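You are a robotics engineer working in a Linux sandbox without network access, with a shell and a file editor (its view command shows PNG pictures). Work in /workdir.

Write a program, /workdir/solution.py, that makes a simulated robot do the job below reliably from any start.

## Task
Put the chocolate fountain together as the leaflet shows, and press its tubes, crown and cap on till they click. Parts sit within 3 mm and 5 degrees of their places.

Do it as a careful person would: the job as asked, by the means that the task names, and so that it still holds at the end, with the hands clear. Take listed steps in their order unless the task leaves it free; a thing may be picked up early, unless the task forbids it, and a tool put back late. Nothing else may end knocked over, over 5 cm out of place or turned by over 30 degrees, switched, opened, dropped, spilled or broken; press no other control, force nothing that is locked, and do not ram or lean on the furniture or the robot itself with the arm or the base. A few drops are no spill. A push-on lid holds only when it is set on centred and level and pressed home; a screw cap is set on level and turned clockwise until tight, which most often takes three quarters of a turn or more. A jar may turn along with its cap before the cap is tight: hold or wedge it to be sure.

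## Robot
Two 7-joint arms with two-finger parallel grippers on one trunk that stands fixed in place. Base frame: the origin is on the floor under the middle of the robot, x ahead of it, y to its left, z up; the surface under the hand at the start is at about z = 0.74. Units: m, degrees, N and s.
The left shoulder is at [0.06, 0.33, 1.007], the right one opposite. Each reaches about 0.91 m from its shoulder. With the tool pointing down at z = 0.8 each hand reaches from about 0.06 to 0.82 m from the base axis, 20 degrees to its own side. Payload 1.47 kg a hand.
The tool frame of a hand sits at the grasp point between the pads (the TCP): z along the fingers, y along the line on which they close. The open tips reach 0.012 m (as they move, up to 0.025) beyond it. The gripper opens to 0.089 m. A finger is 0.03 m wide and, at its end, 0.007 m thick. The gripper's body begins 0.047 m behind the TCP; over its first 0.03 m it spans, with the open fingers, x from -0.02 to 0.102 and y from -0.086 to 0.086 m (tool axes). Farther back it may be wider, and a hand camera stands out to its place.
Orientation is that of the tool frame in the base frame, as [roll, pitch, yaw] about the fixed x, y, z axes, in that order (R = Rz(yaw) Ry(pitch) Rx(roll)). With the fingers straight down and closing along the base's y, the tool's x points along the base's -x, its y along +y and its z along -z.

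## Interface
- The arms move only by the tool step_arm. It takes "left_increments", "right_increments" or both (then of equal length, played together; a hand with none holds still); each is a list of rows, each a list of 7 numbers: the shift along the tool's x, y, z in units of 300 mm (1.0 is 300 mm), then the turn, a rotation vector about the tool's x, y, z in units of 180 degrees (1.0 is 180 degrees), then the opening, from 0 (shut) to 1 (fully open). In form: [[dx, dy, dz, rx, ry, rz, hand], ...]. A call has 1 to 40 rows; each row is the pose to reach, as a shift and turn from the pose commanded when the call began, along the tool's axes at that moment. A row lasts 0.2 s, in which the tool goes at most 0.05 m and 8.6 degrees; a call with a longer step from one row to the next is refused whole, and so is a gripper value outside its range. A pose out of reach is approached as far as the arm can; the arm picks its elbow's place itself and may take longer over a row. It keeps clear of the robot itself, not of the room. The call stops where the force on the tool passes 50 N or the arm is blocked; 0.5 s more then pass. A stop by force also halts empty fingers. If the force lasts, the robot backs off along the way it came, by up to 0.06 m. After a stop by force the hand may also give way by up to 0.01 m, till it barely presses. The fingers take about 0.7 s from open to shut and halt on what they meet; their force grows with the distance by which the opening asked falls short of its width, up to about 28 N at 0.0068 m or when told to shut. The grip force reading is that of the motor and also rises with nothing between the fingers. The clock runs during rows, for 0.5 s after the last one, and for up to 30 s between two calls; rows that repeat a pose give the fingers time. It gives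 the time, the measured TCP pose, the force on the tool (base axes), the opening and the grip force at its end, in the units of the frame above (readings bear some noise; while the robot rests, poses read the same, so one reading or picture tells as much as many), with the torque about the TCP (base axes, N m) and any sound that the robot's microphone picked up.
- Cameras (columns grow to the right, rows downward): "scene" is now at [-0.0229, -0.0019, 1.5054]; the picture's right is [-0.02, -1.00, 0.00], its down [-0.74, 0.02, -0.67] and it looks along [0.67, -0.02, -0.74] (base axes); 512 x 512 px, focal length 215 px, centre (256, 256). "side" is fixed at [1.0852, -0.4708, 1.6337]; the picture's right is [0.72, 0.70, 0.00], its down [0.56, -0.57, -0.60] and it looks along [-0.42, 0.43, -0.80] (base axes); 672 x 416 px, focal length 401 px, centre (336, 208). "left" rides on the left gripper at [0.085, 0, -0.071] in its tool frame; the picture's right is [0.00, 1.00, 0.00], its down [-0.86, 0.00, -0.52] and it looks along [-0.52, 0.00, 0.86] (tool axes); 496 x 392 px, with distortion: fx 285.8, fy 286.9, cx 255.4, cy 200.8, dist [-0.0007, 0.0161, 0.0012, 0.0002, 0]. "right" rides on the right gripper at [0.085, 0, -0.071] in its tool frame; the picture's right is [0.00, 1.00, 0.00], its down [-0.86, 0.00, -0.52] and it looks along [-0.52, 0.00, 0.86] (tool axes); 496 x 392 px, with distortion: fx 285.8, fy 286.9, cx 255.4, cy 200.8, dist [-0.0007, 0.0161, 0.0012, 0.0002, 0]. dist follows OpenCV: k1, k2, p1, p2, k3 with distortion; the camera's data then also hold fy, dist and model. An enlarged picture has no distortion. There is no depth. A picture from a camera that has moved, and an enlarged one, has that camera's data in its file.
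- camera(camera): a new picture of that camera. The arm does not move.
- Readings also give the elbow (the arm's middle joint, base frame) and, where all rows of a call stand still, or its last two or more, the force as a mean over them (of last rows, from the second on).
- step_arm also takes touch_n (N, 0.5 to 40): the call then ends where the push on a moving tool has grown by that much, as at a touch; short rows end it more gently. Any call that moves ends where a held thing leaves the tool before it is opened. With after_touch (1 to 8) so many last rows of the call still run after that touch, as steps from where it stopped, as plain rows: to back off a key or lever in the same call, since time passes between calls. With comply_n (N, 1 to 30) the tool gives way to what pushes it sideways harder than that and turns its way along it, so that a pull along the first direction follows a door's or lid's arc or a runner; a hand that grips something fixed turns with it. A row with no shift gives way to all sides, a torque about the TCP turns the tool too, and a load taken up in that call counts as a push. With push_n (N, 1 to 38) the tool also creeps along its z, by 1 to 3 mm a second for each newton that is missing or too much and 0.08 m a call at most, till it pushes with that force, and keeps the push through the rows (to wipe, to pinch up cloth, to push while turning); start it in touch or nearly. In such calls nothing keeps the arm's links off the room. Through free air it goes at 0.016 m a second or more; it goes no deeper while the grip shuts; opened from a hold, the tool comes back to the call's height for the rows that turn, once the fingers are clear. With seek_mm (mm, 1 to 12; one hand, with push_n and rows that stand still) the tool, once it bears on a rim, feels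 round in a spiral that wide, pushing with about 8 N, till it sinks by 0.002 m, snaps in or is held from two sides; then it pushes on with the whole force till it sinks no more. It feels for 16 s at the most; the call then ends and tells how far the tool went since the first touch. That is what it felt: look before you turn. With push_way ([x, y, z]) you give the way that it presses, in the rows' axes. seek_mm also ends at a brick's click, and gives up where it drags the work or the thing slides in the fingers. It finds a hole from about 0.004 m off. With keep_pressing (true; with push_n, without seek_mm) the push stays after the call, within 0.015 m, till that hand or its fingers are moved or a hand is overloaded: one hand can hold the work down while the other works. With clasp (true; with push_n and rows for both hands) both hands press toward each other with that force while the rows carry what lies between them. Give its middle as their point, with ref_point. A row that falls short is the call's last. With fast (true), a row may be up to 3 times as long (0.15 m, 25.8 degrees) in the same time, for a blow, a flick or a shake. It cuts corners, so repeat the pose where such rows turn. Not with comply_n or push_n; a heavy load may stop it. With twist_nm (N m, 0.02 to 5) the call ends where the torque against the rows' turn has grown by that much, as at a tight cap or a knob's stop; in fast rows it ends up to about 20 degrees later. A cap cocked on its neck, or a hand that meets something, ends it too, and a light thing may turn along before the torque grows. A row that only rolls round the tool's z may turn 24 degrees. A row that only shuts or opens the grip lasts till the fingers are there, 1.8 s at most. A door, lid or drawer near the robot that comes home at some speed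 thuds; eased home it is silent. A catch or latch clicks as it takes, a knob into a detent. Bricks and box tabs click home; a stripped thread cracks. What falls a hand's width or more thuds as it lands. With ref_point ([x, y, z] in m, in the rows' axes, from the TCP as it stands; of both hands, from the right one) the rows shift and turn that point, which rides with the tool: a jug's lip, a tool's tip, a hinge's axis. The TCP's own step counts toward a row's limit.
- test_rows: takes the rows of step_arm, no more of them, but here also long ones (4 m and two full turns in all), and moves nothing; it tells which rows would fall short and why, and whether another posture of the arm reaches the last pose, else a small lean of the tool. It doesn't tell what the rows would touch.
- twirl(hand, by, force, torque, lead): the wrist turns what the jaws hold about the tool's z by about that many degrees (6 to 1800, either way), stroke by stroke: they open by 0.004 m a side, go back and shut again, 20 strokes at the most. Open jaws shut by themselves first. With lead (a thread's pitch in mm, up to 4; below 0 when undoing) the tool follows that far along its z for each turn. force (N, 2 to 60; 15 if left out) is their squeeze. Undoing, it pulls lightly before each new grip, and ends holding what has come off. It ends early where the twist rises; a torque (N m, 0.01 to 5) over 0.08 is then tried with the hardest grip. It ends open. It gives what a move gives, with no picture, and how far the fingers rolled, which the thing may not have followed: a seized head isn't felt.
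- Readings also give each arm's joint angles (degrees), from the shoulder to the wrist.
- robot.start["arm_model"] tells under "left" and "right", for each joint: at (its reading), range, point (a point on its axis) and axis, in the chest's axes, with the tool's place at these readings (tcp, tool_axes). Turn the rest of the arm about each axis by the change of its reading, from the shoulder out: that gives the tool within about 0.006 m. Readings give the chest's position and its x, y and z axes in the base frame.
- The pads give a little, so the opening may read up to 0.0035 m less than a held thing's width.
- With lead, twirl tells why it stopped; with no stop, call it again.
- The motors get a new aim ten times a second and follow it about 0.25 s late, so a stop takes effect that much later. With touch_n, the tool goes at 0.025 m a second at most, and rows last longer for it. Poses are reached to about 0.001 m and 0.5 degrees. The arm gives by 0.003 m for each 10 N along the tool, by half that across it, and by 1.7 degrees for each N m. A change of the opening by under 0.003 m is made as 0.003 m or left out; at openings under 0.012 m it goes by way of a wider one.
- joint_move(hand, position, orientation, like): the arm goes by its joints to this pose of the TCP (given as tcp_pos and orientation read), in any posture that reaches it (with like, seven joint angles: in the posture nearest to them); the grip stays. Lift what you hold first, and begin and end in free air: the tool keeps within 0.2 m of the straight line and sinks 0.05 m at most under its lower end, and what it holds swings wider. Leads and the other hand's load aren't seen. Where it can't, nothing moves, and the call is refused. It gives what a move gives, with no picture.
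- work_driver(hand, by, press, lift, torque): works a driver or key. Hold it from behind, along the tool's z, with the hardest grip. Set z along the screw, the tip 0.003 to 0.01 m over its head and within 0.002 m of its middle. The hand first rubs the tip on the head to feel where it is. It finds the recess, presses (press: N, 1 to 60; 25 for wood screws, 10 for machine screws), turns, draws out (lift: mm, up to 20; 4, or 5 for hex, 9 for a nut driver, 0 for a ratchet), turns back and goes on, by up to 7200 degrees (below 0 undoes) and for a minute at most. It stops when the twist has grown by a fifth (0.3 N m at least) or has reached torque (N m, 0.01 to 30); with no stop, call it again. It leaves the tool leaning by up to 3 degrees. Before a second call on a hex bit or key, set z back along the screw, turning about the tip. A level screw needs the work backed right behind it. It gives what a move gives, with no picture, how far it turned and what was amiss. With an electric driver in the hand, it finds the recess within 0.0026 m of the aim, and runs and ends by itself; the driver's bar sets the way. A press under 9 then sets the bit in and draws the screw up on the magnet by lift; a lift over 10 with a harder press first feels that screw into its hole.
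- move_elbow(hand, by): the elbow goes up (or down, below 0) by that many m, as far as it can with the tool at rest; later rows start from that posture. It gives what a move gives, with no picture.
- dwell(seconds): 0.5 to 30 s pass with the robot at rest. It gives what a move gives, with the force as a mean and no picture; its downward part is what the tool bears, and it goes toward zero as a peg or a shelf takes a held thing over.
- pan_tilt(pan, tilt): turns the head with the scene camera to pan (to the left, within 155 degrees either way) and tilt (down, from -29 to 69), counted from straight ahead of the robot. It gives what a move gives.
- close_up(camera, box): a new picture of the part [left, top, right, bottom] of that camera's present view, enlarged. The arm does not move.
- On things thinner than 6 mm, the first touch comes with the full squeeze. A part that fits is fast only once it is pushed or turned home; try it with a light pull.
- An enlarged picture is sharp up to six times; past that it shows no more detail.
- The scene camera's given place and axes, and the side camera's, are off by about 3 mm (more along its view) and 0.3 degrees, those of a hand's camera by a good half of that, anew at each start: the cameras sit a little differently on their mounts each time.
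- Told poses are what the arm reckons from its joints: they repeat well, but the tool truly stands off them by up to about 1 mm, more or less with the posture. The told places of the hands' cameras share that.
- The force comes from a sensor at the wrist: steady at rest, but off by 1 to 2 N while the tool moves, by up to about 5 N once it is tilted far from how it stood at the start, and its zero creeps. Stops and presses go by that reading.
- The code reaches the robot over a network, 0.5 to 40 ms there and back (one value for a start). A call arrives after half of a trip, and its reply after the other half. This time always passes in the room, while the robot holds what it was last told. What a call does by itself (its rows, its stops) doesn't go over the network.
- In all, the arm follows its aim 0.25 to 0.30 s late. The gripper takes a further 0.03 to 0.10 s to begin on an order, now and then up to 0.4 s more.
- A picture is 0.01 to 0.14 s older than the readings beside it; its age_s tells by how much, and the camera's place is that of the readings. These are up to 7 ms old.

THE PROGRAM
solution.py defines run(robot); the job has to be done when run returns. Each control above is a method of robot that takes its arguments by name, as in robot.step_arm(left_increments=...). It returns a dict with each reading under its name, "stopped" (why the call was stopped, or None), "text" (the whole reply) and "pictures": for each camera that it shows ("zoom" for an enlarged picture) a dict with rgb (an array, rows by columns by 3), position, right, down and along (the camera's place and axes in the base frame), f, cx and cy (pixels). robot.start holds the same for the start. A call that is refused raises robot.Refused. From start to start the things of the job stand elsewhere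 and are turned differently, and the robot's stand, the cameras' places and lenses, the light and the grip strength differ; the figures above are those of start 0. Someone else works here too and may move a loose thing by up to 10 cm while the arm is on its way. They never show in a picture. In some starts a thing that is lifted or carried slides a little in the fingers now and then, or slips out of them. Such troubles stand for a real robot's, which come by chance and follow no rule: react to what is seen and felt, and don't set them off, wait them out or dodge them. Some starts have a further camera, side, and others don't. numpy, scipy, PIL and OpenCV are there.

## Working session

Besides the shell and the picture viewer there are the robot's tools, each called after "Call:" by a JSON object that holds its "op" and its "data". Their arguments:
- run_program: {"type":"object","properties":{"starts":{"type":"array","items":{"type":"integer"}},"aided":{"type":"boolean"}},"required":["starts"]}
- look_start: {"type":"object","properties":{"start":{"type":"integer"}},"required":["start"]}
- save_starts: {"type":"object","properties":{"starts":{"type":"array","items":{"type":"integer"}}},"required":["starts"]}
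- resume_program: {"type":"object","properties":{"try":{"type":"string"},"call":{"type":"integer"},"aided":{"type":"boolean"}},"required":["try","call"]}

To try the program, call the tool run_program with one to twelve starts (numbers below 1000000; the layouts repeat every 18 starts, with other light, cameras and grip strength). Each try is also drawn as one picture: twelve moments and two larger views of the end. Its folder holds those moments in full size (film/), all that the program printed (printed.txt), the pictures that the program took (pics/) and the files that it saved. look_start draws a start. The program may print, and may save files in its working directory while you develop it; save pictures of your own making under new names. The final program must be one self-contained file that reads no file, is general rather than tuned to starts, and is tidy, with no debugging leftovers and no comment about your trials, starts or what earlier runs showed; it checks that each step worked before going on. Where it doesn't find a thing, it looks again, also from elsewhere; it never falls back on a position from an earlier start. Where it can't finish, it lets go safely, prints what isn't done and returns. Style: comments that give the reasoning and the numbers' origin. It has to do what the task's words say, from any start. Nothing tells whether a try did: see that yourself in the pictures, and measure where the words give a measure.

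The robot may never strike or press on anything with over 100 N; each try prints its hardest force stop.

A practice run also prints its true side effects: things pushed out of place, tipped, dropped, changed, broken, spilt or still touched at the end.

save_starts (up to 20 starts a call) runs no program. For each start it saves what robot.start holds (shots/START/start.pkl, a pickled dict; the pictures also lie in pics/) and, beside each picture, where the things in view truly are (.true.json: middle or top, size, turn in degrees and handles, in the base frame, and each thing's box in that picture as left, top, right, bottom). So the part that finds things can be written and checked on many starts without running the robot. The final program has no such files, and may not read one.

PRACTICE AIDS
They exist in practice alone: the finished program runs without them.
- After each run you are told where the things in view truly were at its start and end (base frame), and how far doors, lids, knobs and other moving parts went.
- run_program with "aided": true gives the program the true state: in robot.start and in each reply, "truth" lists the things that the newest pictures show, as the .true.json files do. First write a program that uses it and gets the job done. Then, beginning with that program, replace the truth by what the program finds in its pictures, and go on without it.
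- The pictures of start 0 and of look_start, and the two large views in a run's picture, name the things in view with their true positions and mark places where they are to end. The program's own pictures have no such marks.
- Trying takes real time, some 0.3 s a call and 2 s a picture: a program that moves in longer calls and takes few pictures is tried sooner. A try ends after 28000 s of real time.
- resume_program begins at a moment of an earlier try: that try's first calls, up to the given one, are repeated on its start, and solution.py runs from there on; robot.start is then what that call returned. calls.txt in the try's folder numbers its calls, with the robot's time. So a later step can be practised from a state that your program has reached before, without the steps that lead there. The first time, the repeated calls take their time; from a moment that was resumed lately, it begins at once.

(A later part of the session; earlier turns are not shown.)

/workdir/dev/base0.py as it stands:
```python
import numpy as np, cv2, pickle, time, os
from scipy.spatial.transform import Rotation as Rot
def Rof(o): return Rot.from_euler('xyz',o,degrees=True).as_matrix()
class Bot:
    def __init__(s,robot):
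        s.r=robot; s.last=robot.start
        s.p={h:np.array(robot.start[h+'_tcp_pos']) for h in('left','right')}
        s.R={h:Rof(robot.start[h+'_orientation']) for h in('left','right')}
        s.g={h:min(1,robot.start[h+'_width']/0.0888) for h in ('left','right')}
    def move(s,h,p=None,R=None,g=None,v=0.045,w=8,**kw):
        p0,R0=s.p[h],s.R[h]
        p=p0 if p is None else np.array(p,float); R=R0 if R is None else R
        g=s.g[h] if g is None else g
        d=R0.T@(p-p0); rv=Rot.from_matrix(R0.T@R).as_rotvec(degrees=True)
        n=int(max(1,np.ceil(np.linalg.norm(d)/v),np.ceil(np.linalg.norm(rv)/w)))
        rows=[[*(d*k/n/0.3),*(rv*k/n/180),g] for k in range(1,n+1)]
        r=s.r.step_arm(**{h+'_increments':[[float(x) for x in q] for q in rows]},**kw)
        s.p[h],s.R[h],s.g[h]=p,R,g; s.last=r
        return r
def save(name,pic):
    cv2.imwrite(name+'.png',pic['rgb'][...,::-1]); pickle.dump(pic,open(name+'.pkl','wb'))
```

Call:
{"op": "run_program", "data": {"starts": [0], "aided": true}}

```text
start 0: the program ran to its end; ended at 11 s after 8 calls; force stops 0; side effects: none; picture: runs/002_start0/film.png
truly, at the start (base frame, m): fountain base middle [0.497, 0.004, 0.802], turned 86.0 degrees; fountain basin middle [0.547, 0.324, 0.758], turned 26.0 degrees; auger middle [0.776, -0.171, 0.873], turned -127.0 degrees; large tier middle [0.606, -0.182, 0.759], turned -95.0 degrees; medium tier middle [0.449, -0.391, 0.757], turned 136.0 degrees; small tier middle [0.675, -0.34, 0.756], turned -98.0 degrees; long tower tube middle [0.781, 0.412, 0.768], turned 42.0 degrees; medium tower tube middle [0.676, 0.068, 0.766], turned 179.0 degrees; short tower tube middle [0.728, 0.183, 0.762], turned 151.0 degrees; crown middle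 [0.779, -0.407, 0.756], turned -84.0 degrees; auger cap middle [0.459, -0.106, 0.749], turned 175.0 degrees
truly, at the end (base frame, m): fountain base middle [0.497, 0.004, 0.802], turned 86.0 degrees; fountain basin middle [0.547, 0.324, 0.758], turned 26.0 degrees; auger middle [0.776, -0.171, 0.873], turned -127.0 degrees; large tier middle [0.606, -0.182, 0.759], turned -95.0 degrees; medium tier middle [0.449, -0.391, 0.757], turned 136.0 degrees; small tier middle [0.675, -0.34, 0.756], turned -98.0 degrees; long tower tube middle [0.781, 0.412, 0.768], turned 42.0 degrees; medium tower tube middle [0.676, 0.068, 0.766], turned 179.0 degrees; short tower tube middle [0.728, 0.183, 0.762], turned 151.0 degrees; crown middle [0.779, -0.407, 0.756], turned -84.0 degrees; auger cap middle [0.459, -0.106, 0.749], turned 175.0 degrees; leaflet middle [0.969, 0.237, 0.873], turned -90.0 degrees
]
right_elbow: [-0.0817, -0.5609, 1.1301]
right joints allow a turn about the tool's z of: [360.0, -30.0]
chest position: [-0.0001, -0.0001, 1.007]
chest axes: [[1.0, 0.0, 0.0], [0.0, 1.0, 0.0], [0.0, 0.0, 1.0]]
head pan, tilt: [-1.4, 47.6]
time: 7.6
left_tcp_pos: [0.3008, 0.5497, 1.0505]
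left_orientation: [-180.0, 0.0, 180.0]
left_ft_force: [0.3, -0.1, -0.3]
left_ft_torque: [0.02, 0.03, 0.0]
left_width: 0.0888
left_grasp_force: 0.1
left_joint angles: [51.5, -73.7, -47.2, 125.3, -49.2, 111.8, -168.7]
left_elbow: [-0.0791, 0.5661, 1.124]
right_tcp_pos: [0.3007, -0.549, 1.051]
right_orientation: [-180.0, 0.0, -180.0]
right_ft_force: [0.1, 0.1, 0.2]
right_ft_torque: [0.0, 0.01, 0.0]
right_width: 0.0888
right_grasp_force: 0.0
right_joint angles: [50.1, -72.4, -47.3, 125.6, -48.4, 110.5, -169.5]
right_elbow: [-0.0831, -0.561, 1.1301]
chest position: [-0.0001, -0.0001, 1.007]
chest axes: [[1.0, 0.0, 0.0], [0.0, 1.0, 0.0], [0.0, 0.0, 1.0]]
head pan, tilt: [10.0, 42.0] dict_keys([])
taken dict_keys(['stopped', 'text', 'taken', 'truth', 'pictures'])
6.02 times; it has an f, cx and cy of its own dict_keys(['stopped', 'text', '6.02 times; it has an f, cx and cy of its own', 'truth', 'pictures'])
{'position': array([-0.0196,  0.0145,  1.5134]), 'right': array([ 0.174 , -0.9848,  0.    ]), 'down': array([-0.6585, -0.1163, -0.7435]), 'along': array([ 0.7322,  0.1293, -0.6687]), 'f': 1293.9, 'cx': 337.3, 'cy': 427.7, 'age_s': 0.037}
time: 11.3
left_tcp_pos: [0.6803, 0.2015, 1.0]
left_orientation: [179.9, 25.0, -180.0]
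left_ft_force: [-1.4, 0.2, -0.6]
left_ft_torque: [-0.03, -0.2, 0.01]
left_width: 0.0888
left_grasp_force: 0.0
left_joint angles: [131.3, -46.5, -95.1, 98.0, -66.1, 63.5, -130.4]
left_elbow: [0.242, 0.4569, 1.2052]
right_tcp_pos: [0.3009, -0.5492, 1.0508]
right_orientation: [-180.0, 0.0, -180.0]
right_ft_force: [0.1, 0.1, 0.2]
right_ft_torque: [-0.02, 0.01, 0.0]
right_width: 0.0888
right_grasp_force: 0.0
right_joint angles: [50.1, -72.4, -47.3, 125.6, -48.4, 110.4, -169.5]
right_elbow: [-0.0821, -0.5609, 1.1299]
left joints allow a turn about the tool's z of: [40.0, -330.0]
chest position: [-0.0001, -0.0001, 1.007]
chest axes: [[1.0, 0.0, 0.0], [0.0, 1.0, 0.0], [0.0, 0.0, 1.0]]
head pan, tilt: [10.0, 42.0]
{'position': array([0.5738, 0.2018, 1.0291]), 'right': array([4.0e-04, 1.0e+00, 2.5e-03]), 'down': array([ 0.5564, -0.0023,  0.831 ]), 'along': array([ 0.831 ,  0.0011, -0.5564]), 'f': 284.6, 'cx': 254.8, 'cy': 199.0, 'age_s': 0.049, 'rgb': (388, 496, 3)}
```

```bash
cd /workdir && ls -R runs | head -60; head -30 runs/002_start0/printed.txt; cat runs/002_start0/calls.txt
```

```text
runs:
002_start0

runs/002_start0:
calls.txt
film
film.png
l.pkl
l.png
lz.pkl
lz.png
pics
printed.txt
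s.pkl
s.png
solution.py
z.pkl
z.png

runs/002_start0/film:
00_0s.png
01_0s.png
02_6s.png
03_6s.png
04_6s.png
05_6s.png
06_8s.png
07_8s.png
08_8s.png
09_8s.png
10_11s.png
11_11s.png

runs/002_start0/pics:
000_left.json
000_left.png
000_right.json
000_right.png
000_scene.json
000_scene.png
000_side.json
000_side.png
005_scene.json
005_scene.png
006_zoom.json
006_zoom.png
008_left.json
008_left.png
009_zoom.json
009_zoom.png
/workdir/runs/002_start0 ['.link', 'solution.py', 'printed.txt', 'pics']
time: 3.3
left_tcp_pos: [0.3007, 0.5498, 1.0502]
left_orientation: [-180.0, -0.1, 180.0]
left_ft_force: [-0.2, -0.2, 0.0]
left_ft_torque: [0.02, -0.03, -0.01]
left_width: 0.0888
left_grasp_force: 0.1
left_joint angles: [51.5, -73.7, -47.2, 125.3, -49.3, 111.8, -168.7]
left_elbow: [-0.079, 0.5659, 1.1229]
right_tcp_pos: [0.4268, -0.1798, 1.0413]
right_orientation: [-180.0, 0.0, -180.0]
right_ft_force: [0.3, 0.1, 0.1]
right_ft_torque: [-0.01, 0.04, 0.01]
right_width: 0.0888
right_grasp_force: 0.0
right_joint angles: [81.7, -26.7, -48.7, 120.4, -20.2, 78.6, -139.6]
right_elbow: [0.085, -0.4349, 1.284]
left joints allow a turn about the tool's z of: [30.0, -360.0]
chest position: [-0.0001, -0.0001, 1.007]
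chest axes: [[1.0, 0.0, 0.0], [0.0, 1.0, 0.0], [0.0, 0.0, 1.0]]
head pan, tilt: [-1.4, 47.6] dict_keys(['stopped', 'text', 'time', 'left_tcp_pos', 'left_orientation', 'left_ft_force', 'left_ft_torque', 'left_width', 'left_grasp_force', 'left_joint angles', 'left_elbow', 'right_tcp_pos', 'right_orientation', 'right_ft_force', 'right_ft_torque', 'right_width', 'right_grasp_force', 'right_joint angles', 'right_elbow', "left joints allow a turn about the tool's z of", 'chest position', 'chest axes', 'head pan, tilt', 'truth', 'pictures']) dict_keys([])
time: 6.4
left_tcp_pos: [0.3007, 0.5496, 1.0505]
left_orientation: [-180.0, 0.0, 180.0]
left_ft_force: [0.2, -0.1, -0.3]
left_ft_torque: [0.02, 0.02, 0.0]
left_width: 0.0888
left_grasp_force: 0.1
left_joint angles: [51.5, -73.7, -47.2, 125.3, -49.2, 111.8, -168.6]
1 3.3 s step_arm
2 6.4 s step_arm
3 7.6 s pan_tilt
4 7.6 s camera
5 7.6 s close_up
6 11.3 s step_arm
7 11.3 s camera
8 11.4 s close_up
```

View /workdir/runs/002_start0/film.png

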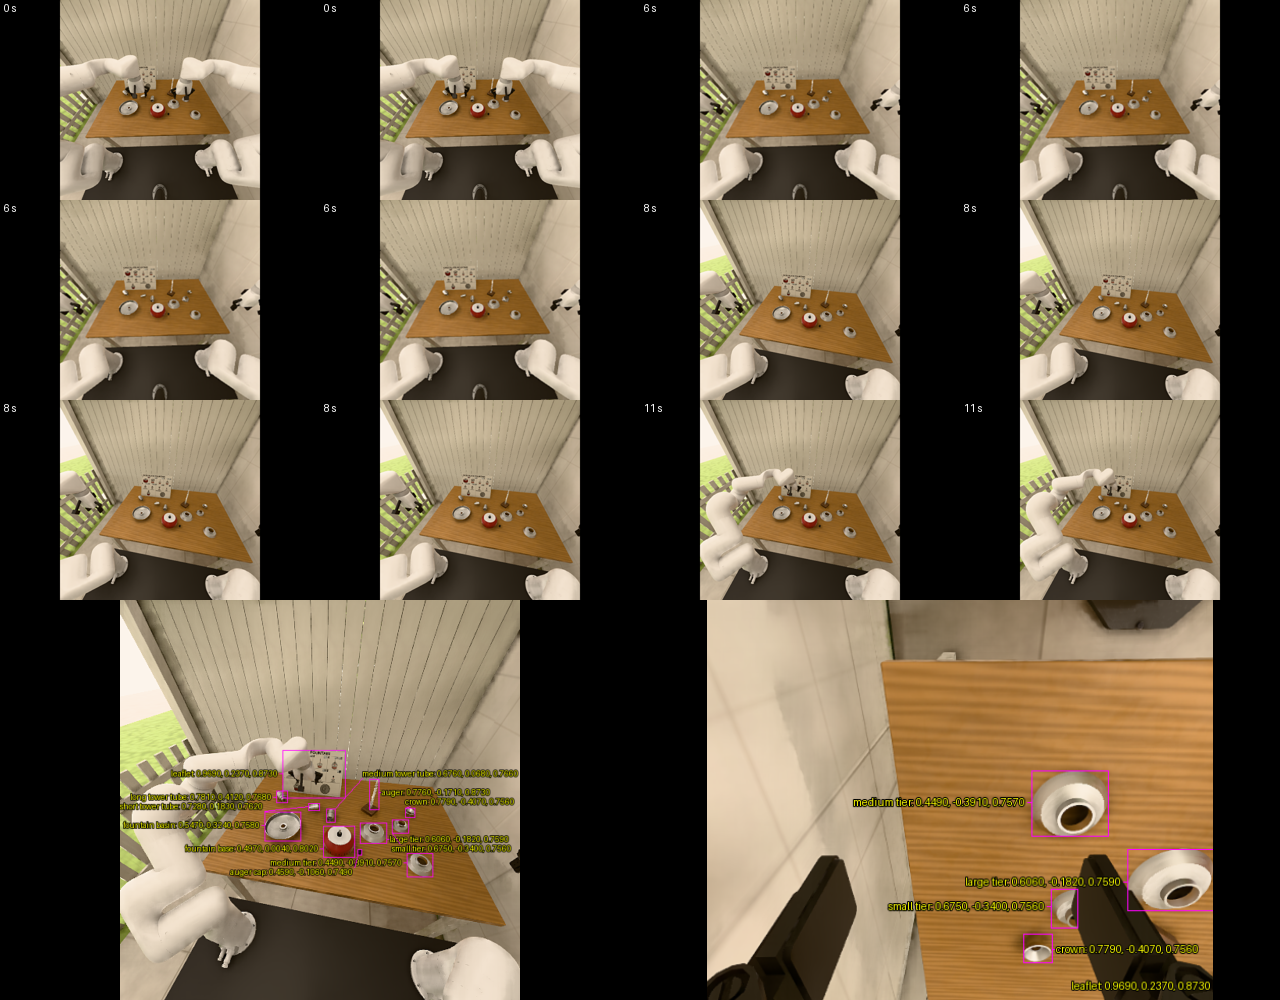

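View /workdir/runs/002_start0/z.png

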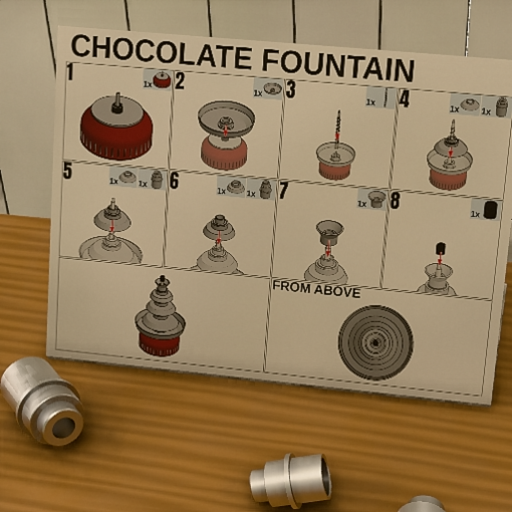

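View /workdir/runs/002_start0/lz.png

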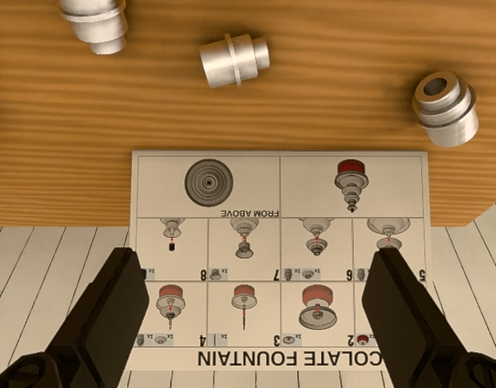

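```bash
cd /workdir && cat >> dev/base0.py <<'E'
def proj(pic,P):
    d=np.atleast_2d(P)-pic['position']
    x=d@pic['right']/(d@pic['along']); y=d@pic['down']/(d@pic['along'])
    return np.stack([pic['f']*x+pic['cx'],pic.get('fy',pic['f'])*y+pic['cy']],-1)
def zoom(robot,cam,P,rad,pic=None):
    pic=pic or robot.camera(camera=cam)['pictures'][cam]
    u,v=proj(pic,P)[0]; h,w=pic['rgb'].shape[:2]
    d=(np.array(P)-pic['position']); r=pic['f']*rad/(d@pic['along'])
    rx=r*w/h
    box=[max(0,int(u-rx)),max(0,int(v-r)),min(w,int(u+rx)),min(h,int(v+r))]
    return robot.close_up(camera=cam,box=box)['pictures']['zoom']
DOWN=Rof([180,0,180])
def Ry(a): return Rot.from_euler('y',a,degrees=True).as_matrix()
def Rz(a): return Rot.from_euler('z',a,degrees=True).as_matrix()
def Rx(a): return Rot.from_euler('x',a,degrees=True).as_matrix()
E
cat dev/base0.py > solution.py; cat >> solution.py <<'E'
def run(robot):
    b=Bot(robot)
    r=b.move('right',[0.3,-0.55,1.05])
    R=DOWN@Ry(-50)
    r=b.move('left',[0.80,0.237,1.04],R); print(r['text'])
    r=robot.camera(camera='left'); save('l',r['pictures']['left']); pic=r['pictures']['left']
    k=0
    for z,x in((0.93,0.965),(0.86,0.93),(0.79,0.90)):
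        for y in (0.385,0.285,0.185,0.085):
            try: save('z%d'%k,zoom(robot,'left',[x,y,z],0.05,pic))
            except robot.Refused as e: print(e)
            k+=1
E
```

```text
(no output)
```

Call:
{"op": "run_program", "data": {"starts": [0], "aided": true}}

```text
start 0: the program ran to its end; ended at 6 s after 15 calls; force stops 0; side effects: none; picture: runs/003_start0/film.png
truly, at the start (base frame, m): fountain base middle [0.497, 0.004, 0.802], turned 86.0 degrees; fountain basin middle [0.547, 0.324, 0.758], turned 26.0 degrees; auger middle [0.776, -0.171, 0.873], turned -127.0 degrees; large tier middle [0.606, -0.182, 0.759], turned -95.0 degrees; medium tier middle [0.449, -0.391, 0.757], turned 136.0 degrees; small tier middle [0.675, -0.34, 0.756], turned -98.0 degrees; long tower tube middle [0.781, 0.412, 0.768], turned 42.0 degrees; medium tower tube middle [0.676, 0.068, 0.766], turned 179.0 degrees; short tower tube middle [0.728, 0.183, 0.762], turned 151.0 degrees; crown middle [0.779, -0.407, 0.756], turned -84.0 degrees; auger cap middle [0.459, -0.106, 0.749], turned 175.0 degrees
truly, at the end (base frame, m): fountain base middle [0.497, 0.004, 0.802], turned 86.0 degrees; fountain basin middle [0.547, 0.324, 0.758], turned 26.0 degrees; auger middle [0.776, -0.171, 0.873], turned -127.0 degrees; large tier middle [0.606, -0.182, 0.759], turned -95.0 degrees; medium tier middle [0.449, -0.391, 0.757], turned 136.0 degrees; small tier middle [0.675, -0.34, 0.756], turned -98.0 degrees; long tower tube middle [0.781, 0.412, 0.768], turned 42.0 degrees; medium tower tube middle [0.676, 0.068, 0.766], turned 179.0 degrees; short tower tube middle [0.728, 0.183, 0.762], turned 151.0 degrees; crown middle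 [0.779, -0.407, 0.756], turned -84.0 degrees; auger cap middle [0.459, -0.106, 0.749], turned 175.0 degrees; leaflet middle [0.969, 0.237, 0.873], turned -90.0 degrees
time: 5.6
left_tcp_pos: [0.7998, 0.2378, 1.0394]
left_orientation: [-179.8, 49.7, -179.9]
left_ft_force: [-2.2, 0.7, -1.3]
left_ft_torque: [-0.06, -0.3, -0.02]
left_width: 0.0888
left_grasp_force: 0.1
left_joint angles: [28.1, 27.7, -23.6, 94.4, 9.4, 10.8, -176.4]
left_elbow: [0.227, 0.264, 1.244]
right_tcp_pos: [0.3011, -0.5492, 1.05]
right_orientation: [-180.0, 0.0, -180.0]
right_ft_force: [0.1, 0.0, 0.0]
right_ft_torque: [0.01, 0.01, 0.01]
right_width: 0.0888
right_grasp_force: 0.1
right_joint angles: [50.0, -72.3, -47.4, 125.7, -48.4, 110.2, -169.6]
right_elbow: [-0.083, -0.56, 1.13]
left joints allow a turn about the tool's z of: [40.0, -360.0]
chest position: [-0.0, -0.0001, 1.007]
chest axes: [[1.0, 0.0, -0.0001], [0.0, 1.0, 0.0], [0.0001, 0.0, 1.0]]
head pan, tilt: [-1.4, 47.6]
```

```bash
cd /workdir && cat > mont.py <<'E'
import sys,cv2,numpy as np,argparse,os
a=argparse.ArgumentParser();a.add_argument('files',nargs='+');a.add_argument('-c',type=int,default=3);a.add_argument('-r',action='store_true');a.add_argument('-s',type=float,default=1);a.add_argument('-o',default='pics/m.png')
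a=a.parse_args()
ims=[]
for f in a.files:
    im=cv2.imread(f)
    if im is None: continue
    if a.r: im=im[::-1,::-1].copy()
    if a.s!=1: im=cv2.resize(im,None,fx=a.s,fy=a.s,interpolation=cv2.INTER_AREA if a.s<1 else cv2.INTER_CUBIC)
    cv2.putText(im,f[-28:],(2,12),0,0.4,(0,255,0),1); ims.append(im)
H=max(i.shape[0] for i in ims);W=max(i.shape[1] for i in ims)
n=(len(ims)+a.c-1)//a.c
M=np.zeros((n*H,a.c*W,3),np.uint8)
for k,i in enumerate(ims): M[k//a.c*H:k//a.c*H+i.shape[0],k%a.c*W:k%a.c*W+i.shape[1]]=i
cv2.imwrite(a.o,M)
E
python3 mont.py -r -c 4 runs/003_start0/z{0,1,2,3,4,5,6,7,8,9,10}.png runs/003_start0/l.png
```

```text
(no output)
```

View /workdir/pics/m.png

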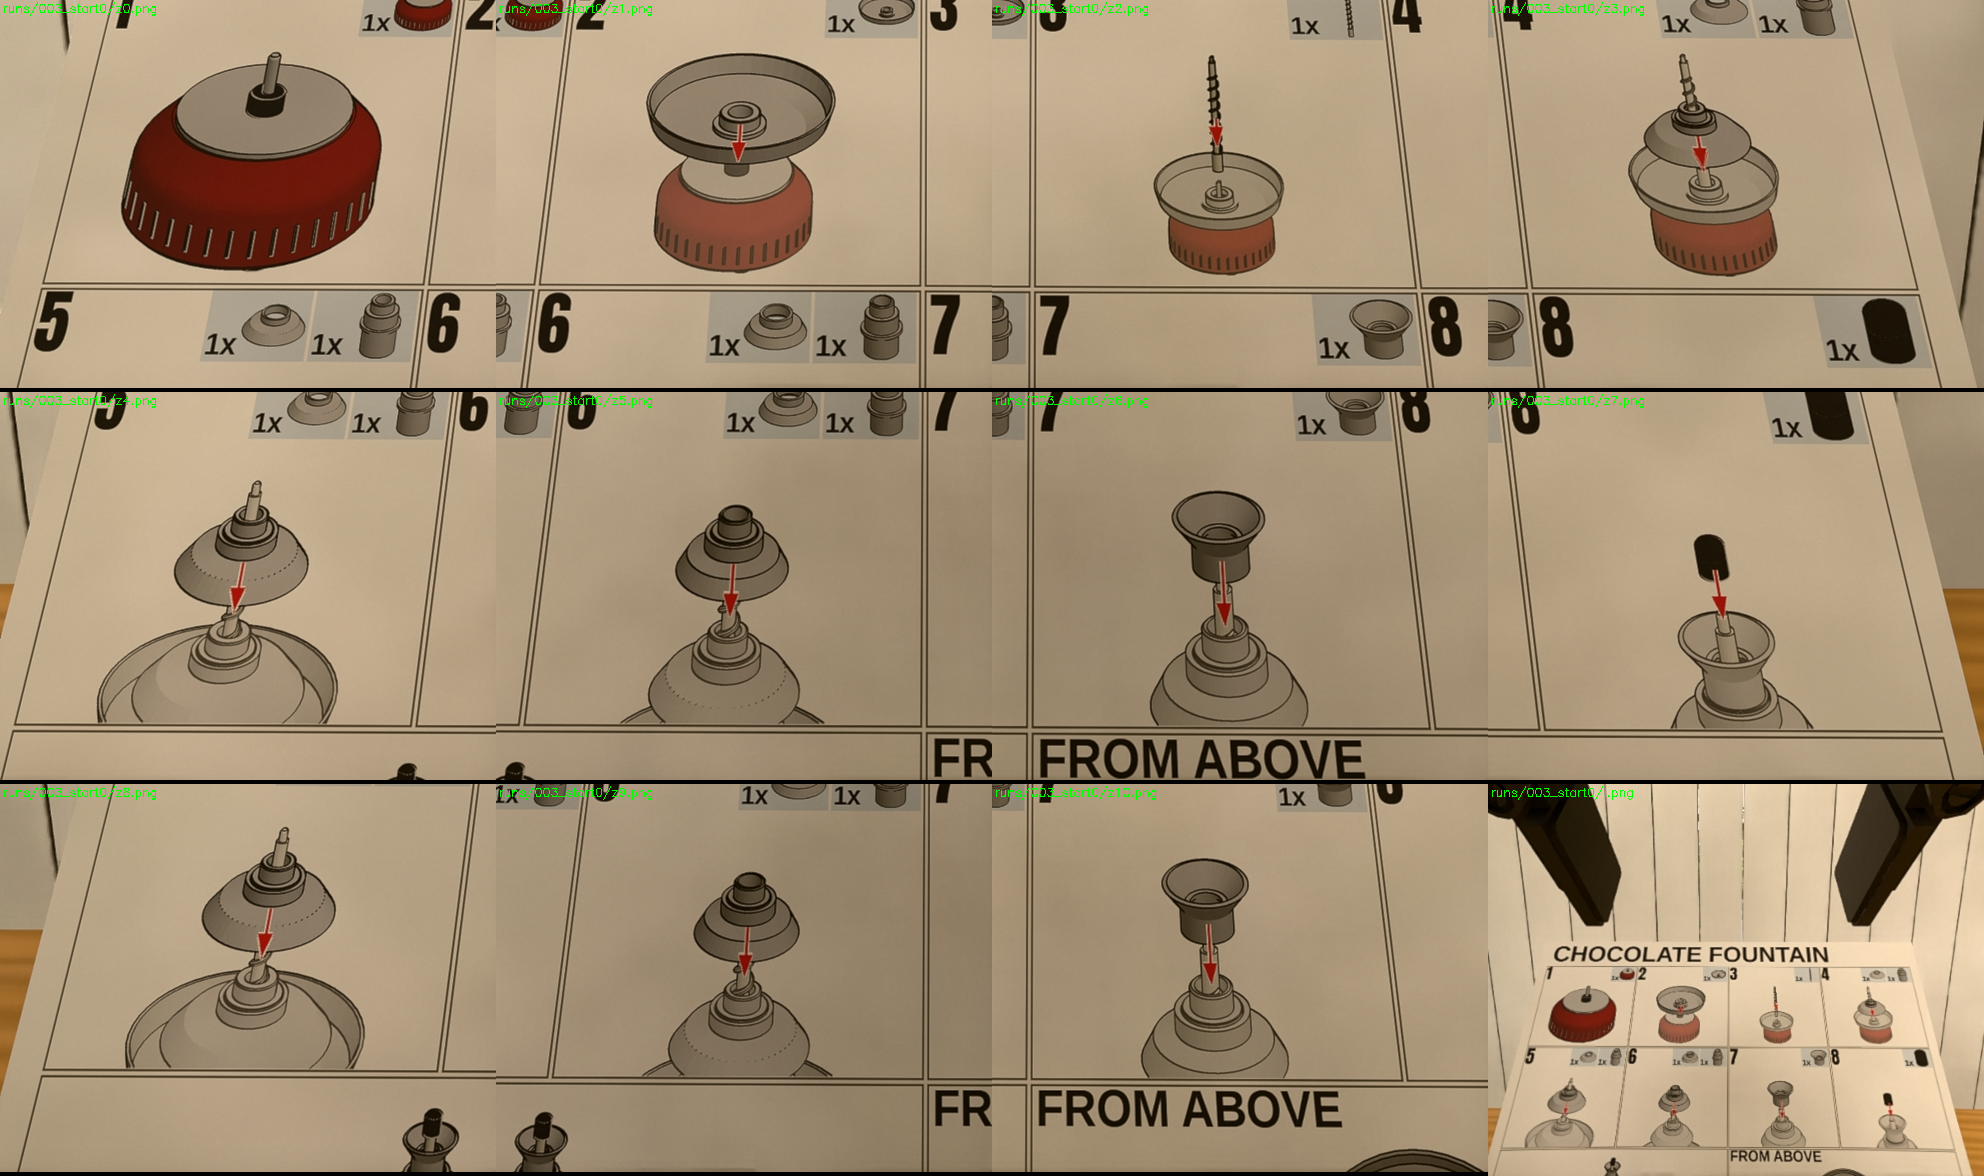

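```bash
cd /workdir && cat dev/base0.py > solution.py; cat >> solution.py <<'E'
CAM=np.array([0.085,0,-0.071]); AL=np.array([-0.518,0,0.855])
def view(b,h,P,dist,tilt,yaw=0,off=15):
    R=Rz(yaw)@DOWN@Ry(tilt)
    d=R@Ry(off)@AL
    p=np.array(P)-dist*d-R@CAM
    r=b.move(h,p,R); r=b.move(h)
    print(h,P,p,r[h+'_tcp_pos'],r[h+'_orientation'],r['stopped'],r[h+'_joint angles'])
def run(robot):
    b=Bot(robot)
    print(robot.start['truth'])
    T={t['name']:t for t in robot.start['truth']} if isinstance(robot.start['truth'],list) else {t['name']:t for t in robot.start['truth']['things']}
    b.move('right',[0.3,-0.55,1.05])
    def shot(h,n,tag,rad,P=None):
        try: save(n.replace(' ','_')+tag,zoom(robot,h,T[n]['centre'] if P is None else P,rad))
        except robot.Refused as e: print(e)
    h='left'
    for n,rad in (('fountain basin',.11),('long tower tube',.055),('short tower tube',.045),('medium tower tube',.05),('fountain base',.1)):
        view(b,h,T[n]['centre'],0.3,16); shot(h,n,'_top',rad)
        if n=='fountain base': shot(h,n,'_top2',.025,[0.497,0.004,0.85])
        if n=='fountain basin': shot(h,n,'_top2',.04)
        view(b,h,T[n]['centre'],0.3,-25); shot(h,n,'_obl',rad)
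        if n=='fountain base': shot(h,n,'_obl2',.03,[0.497,0.004,0.845])
        if n=='fountain basin': shot(h,n,'_obl2',.04)
    b.move('left',[0.3,0.55,1.05],DOWN)
    h='right'
    for n,rad in (('medium tier',.07),('crown',.04),('small tier',.055),('large tier',.085),('auger cap',.02)):
        view(b,h,T[n]['centre'],0.28,16); shot(h,n,'_top',rad)
        view(b,h,T[n]['centre'],0.28,-25); shot(h,n,'_obl',rad)
    b.move('right',[0.45,-0.2,1.0])
    view(b,h,T['auger']['centre'],0.3,-50); shot(h,'auger','_all',.13); shot(h,'auger','_hi',.035,[0.776,-0.171,0.955]); shot(h,'auger','_lo',.05,[0.776,-0.171,0.80])
    view(b,h,[0.776,-0.171,0.983],0.2,-10); shot(h,'auger','_top',.02,[0.776,-0.171,0.975])
E
```

```text
(no output)
```

Call:
{"op": "run_program", "data": {"starts": [0], "aided": true}}

```text
start 0: the program ran to its end; ended at 71 s after 103 calls; force stops 0; side effects: none; picture: runs/004_start0/film.png
truly, at the start (base frame, m): fountain base middle [0.497, 0.004, 0.802], turned 86.0 degrees; fountain basin middle [0.547, 0.324, 0.758], turned 26.0 degrees; auger middle [0.776, -0.171, 0.873], turned -127.0 degrees; large tier middle [0.606, -0.182, 0.759], turned -95.0 degrees; medium tier middle [0.449, -0.391, 0.757], turned 136.0 degrees; small tier middle [0.675, -0.34, 0.756], turned -98.0 degrees; long tower tube middle [0.781, 0.412, 0.768], turned 42.0 degrees; medium tower tube middle [0.676, 0.068, 0.766], turned 179.0 degrees; short tower tube middle [0.728, 0.183, 0.762], turned 151.0 degrees; crown middle [0.779, -0.407, 0.756], turned -84.0 degrees; auger cap middle [0.459, -0.106, 0.749], turned 175.0 degrees
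truly, at the end (base frame, m): fountain base middle [0.497, 0.004, 0.802], turned 86.0 degrees; fountain basin middle [0.547, 0.324, 0.758], turned 26.0 degrees; auger middle [0.776, -0.171, 0.873], turned -127.0 degrees; large tier middle [0.606, -0.182, 0.759], turned -95.0 degrees; medium tier middle [0.449, -0.391, 0.757], turned 136.0 degrees; small tier middle [0.675, -0.34, 0.756], turned -98.0 degrees; long tower tube middle [0.781, 0.412, 0.768], turned 42.0 degrees; medium tower tube middle [0.676, 0.068, 0.766], turned 179.0 degrees; short tower tube middle [0.728, 0.183, 0.762], turned 151.0 degrees; crown middle [0.779, -0.407, 0.756], turned -84.0 degrees; auger cap middle [0.459, -0.106, 0.749], turned 175.0 degrees; auger stand middle [0.776, -0.171, 0.766], turned -127.0 degrees
0.676, 0.068, 0.766] [0.58546218 0.068      0.96319296] [0.4801, 0.0423, 0.9028] [180.0, 37.2, 179.9] None [-33.7, 2.3, 71.9, 136.2, -65.3, 26.4, -86.5]
left [0.497, 0.004, 0.802] [0.55804046 0.004      1.01022157] [0.4434, -0.0215, 0.943] [179.9, -3.7, 179.9] None [-17.4, 29.9, 70.6, 103.2, -26.8, 70.8, -118.9]
left [0.497, 0.004, 0.802] [0.40646218 0.004      0.99919296] [0.2982, -0.0219, 0.9001] [-179.9, 37.1, 179.9] None [-58.1, 13.9, 129.0, 143.6, -64.1, 52.2, -64.7]
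right [0.449, -0.391, 0.757] [ 0.51011356 -0.391       0.94522822] [0.5107, -0.3906, 0.9454] [-179.7, -15.9, 179.8] None [107.6, -50.5, -89.2, 101.8, -44.0, 97.4, -152.5]
right [0.449, -0.391, 0.757] [ 0.37163417 -0.391       0.93915174] [0.3717, -0.3908, 0.9395] [179.9, 25.0, 179.8] None [44.8, -81.3, -53.4, 163.7, -66.2, 70.0, -145.9]
right [0.779, -0.407, 0.756] [ 0.84011356 -0.407       0.94422822] [0.7257, -0.4027, 0.9432] [-179.9, -5.8, 180.0] None [162.2, -68.5, -112.4, 24.2, -60.7, 106.6, -175.0]
right [0.779, -0.407, 0.756] [ 0.70163417 -0.407       0.93815174] [0.5909, -0.403, 0.913] [-179.8, 35.1, -179.9] None [84.7, -63.9, -85.5, 132.2, -93.4, 49.2, -132.4]
right [0.675, -0.34, 0.756] [ 0.73611356 -0.34        0.94422822] [0.6236, -0.336, 0.9244] [179.8, -5.7, -179.9] None [127.4, -58.8, -95.7, 86.5, -55.4, 91.8, -148.7]
right [0.675, -0.34, 0.756] [ 0.59763417 -0.34        0.93815174] [0.4878, -0.3357, 0.8941] [-180.0, 35.3, 179.9] None [71.5, -62.7, -76.1, 153.8, -97.7, 49.5, -118.8]
right [0.606, -0.182, 0.759] [ 0.66711356 -0.182       0.94722822] [0.5548, -0.1775, 0.915] [-179.9, -5.8, 180.0] None [134.5, -53.8, -93.9, 100.6, -50.2, 84.4, -129.8]
right [0.606, -0.182, 0.759] [ 0.52863417 -0.182       0.94115174] [0.4198, -0.1778, 0.8849] [179.8, 35.1, -179.9] None [91.0, -48.5, -64.0, 159.1, -92.6, 53.8, -87.4]
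right [0.459, -0.106, 0.749] [ 0.52011356 -0.106       0.93722822] [0.4119, -0.1025, 0.8789] [179.9, -5.8, -179.9] None [127.8, -46.8, -85.9, 127.3, -45.7, 70.2, -113.1]
right [0.459, -0.106, 0.749] [ 0.38163417 -0.106       0.93115174] [0.2773, -0.1018, 0.849] [-179.7, 35.1, 179.9] None [106.7, -37.0, -46.7, 166.9, -79.4, 58.1, -59.4]
right [0.776, -0.171, 0.873] [ 0.61060752 -0.171       1.01345458] [0.4878, -0.167, 0.9702] [180.0, 60.1, 179.9] None [93.9, -49.0, -61.0, 155.9, -116.5, 61.1, -74.1]
right [0.776, -0.171, 0.983] [ 0.78373554 -0.171       1.10721737] [0.6414, -0.1669, 1.0933] [179.9, 20.0, 180.0] None [135.9, -44.5, -85.0, 87.0, -59.2, 81.9, -132.4]
```

```bash
cd /workdir && head -c 3500 runs/004_start0/printed.txt; D=runs/004_start0; python3 mont.py -r -c 4 $D/fountain_bas*.png $D/*tube*.png; python3 mont.py -o pics/m2.png -r -c 4 $D/*tier*.png $D/crown*.png $D/auger*.png
```

```text
[{'name': 'fountain base', 'centre': [0.497, 0.004, 0.802], 'size': [0.16, 0.16, 0.124], 'yaw': 86.0, 'tilt': 0, 'foot_top_z': [0.74, 0.864]}, {'name': 'fountain basin', 'centre': [0.547, 0.324, 0.758], 'size': [0.2, 0.2, 0.036], 'yaw': 26.0, 'tilt': 0, 'foot_top_z': [0.74, 0.776]}, {'name': 'auger', 'centre': [0.776, -0.171, 0.873], 'size': [0.018, 0.018, 0.219], 'yaw': -127.0, 'tilt': 0, 'foot_top_z': [0.764, 0.983]}, {'name': 'large tier', 'centre': [0.606, -0.182, 0.759], 'size': [0.144, 0.144, 0.038], 'yaw': -95.0, 'tilt': 0, 'foot_top_z': [0.74, 0.778]}, {'name': 'medium tier', 'centre': [0.449, -0.391, 0.757], 'size': [0.116, 0.116, 0.035], 'yaw': 136.0, 'tilt': 0, 'foot_top_z': [0.74, 0.775]}, {'name': 'small tier', 'centre': [0.675, -0.34, 0.756], 'size': [0.09, 0.09, 0.032], 'yaw': -98.0, 'tilt': 0, 'foot_top_z': [0.74, 0.772]}, {'name': 'long tower tube', 'centre':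 [0.781, 0.412, 0.768], 'size': [0.058, 0.058, 0.084], 'yaw': 42.0, 'tilt': 85, 'foot_top_z': [0.736, 0.801]}, {'name': 'medium tower tube', 'centre': [0.676, 0.068, 0.766], 'size': [0.052, 0.052, 0.072], 'yaw': 179.0, 'tilt': 90, 'foot_top_z': [0.74, 0.792]}, {'name': 'short tower tube', 'centre': [0.728, 0.183, 0.762], 'size': [0.046, 0.046, 0.062], 'yaw': 151.0, 'tilt': 103, 'foot_top_z': [0.727, 0.797]}, {'name': 'crown', 'centre': [0.779, -0.407, 0.756], 'size': [0.056, 0.056, 0.033], 'yaw': -84.0, 'tilt': 0, 'foot_top_z': [0.74, 0.773]}, {'name': 'auger cap', 'centre': [0.459, -0.106, 0.749], 'size': [0.018, 0.018, 0.022], 'yaw': 175.0, 'tilt': 90, 'foot_top_z': [0.74, 0.758]}]
left [0.547, 0.324, 0.758] [0.60804046 0.324      0.96622157] [0.6078, 0.3242, 0.966] [179.9, -16.0, -179.8] None [-9.5, 30.7, 14.4, 74.3, -6.3, 91.9, -175.2]
left [0.547, 0.324, 0.758] [0.45646218 0.324      0.95519296] [0.4563, 0.3245, 0.9551] [-179.9, 24.8, -179.9] None [-134.9, 39.3, 136.1, 152.7, -45.3, 39.5, -146.2]
left [0.781, 0.412, 0.768] [0.84204046 0.412      0.97622157] [0.7284, 0.3865, 0.9696] [-180.0, -3.9, -180.0] None [-14.3, 63.8, 50.1, 23.5, -44.1, 104.0, -176.1]
left [0.781, 0.412, 0.768] [0.69046218 0.412      0.96519296] [0.5823, 0.3864, 0.9269] [180.0, 37.2, -179.8] None [-100.0, 27.9, 89.0, 136.3, -72.4, 16.6, -133.9]
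left [0.728, 0.183, 0.762] [0.78904046 0.183      0.97022157] [0.6776, 0.1574, 0.9524] [-179.9, -4.0, -180.0] None [-13.8, 53.7, 59.9, 58.4, -42.0, 91.3, -146.3]
left [0.728, 0.183, 0.762] [0.63746218 0.183      0.95919296] [0.5319, 0.157, 0.9099] [-179.8, 37.2, -179.8] None [-82.6, 10.4, 102.4, 139.5, -75.1, 20.7, -95.9]
left [0.676, 0.068, 0.766] [0.73704046 0.068      0.97422157] [0.6262, 0.0424, 0.9449] [-179.9, -3.7, -180.0] None [-5.2, 51.3, 58.8, 64.2, -39.4, 87.3, -134.7]
left [0.676, 0.068, 0.766] [0.58546218 0.068      0.96319296] [0.4801, 0.0423, 0.9028] [180.0, 37.2, 179.9] None [-33.7, 2.3, 71.9, 136.2, -65.3, 26.4, -86.5]
left [0.497, 0.004, 0.802] [0.55804046 0.004      1.01022157] [0.4434, -0.0215, 0.943] [179.9, -3.7, 179.9] None [-17.4, 29.9, 70.6, 103.2, -26.8, 70.8, -118.9]
left [0.497, 0.004, 0.802] [0.40646218 0.004      0.99919296] [0.2982, -0.0219, 0.9001] [-179.9, 37.1, 179.9] None [-58.1, 13.9, 129.0, 143.6, -64.1, 52.2, -64.7]
right [0.449, -0.391, 0.757] [ 0.51011356 -0.391       0.94522822] [0.5107, -0.3906, 0.9454] [-179.7, -15.9, 179.8] None [107.6, -50.5, -89.2, 101.8, -44.0, 97.4, -152.5]
right [0.449, -0.391, 0.757] [ 0.37163417 -0.391       0.93915174] [0.3717, -0.3908, 0.9395] [179.9, 25.0, 179.8] None [44.8, -81.
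```

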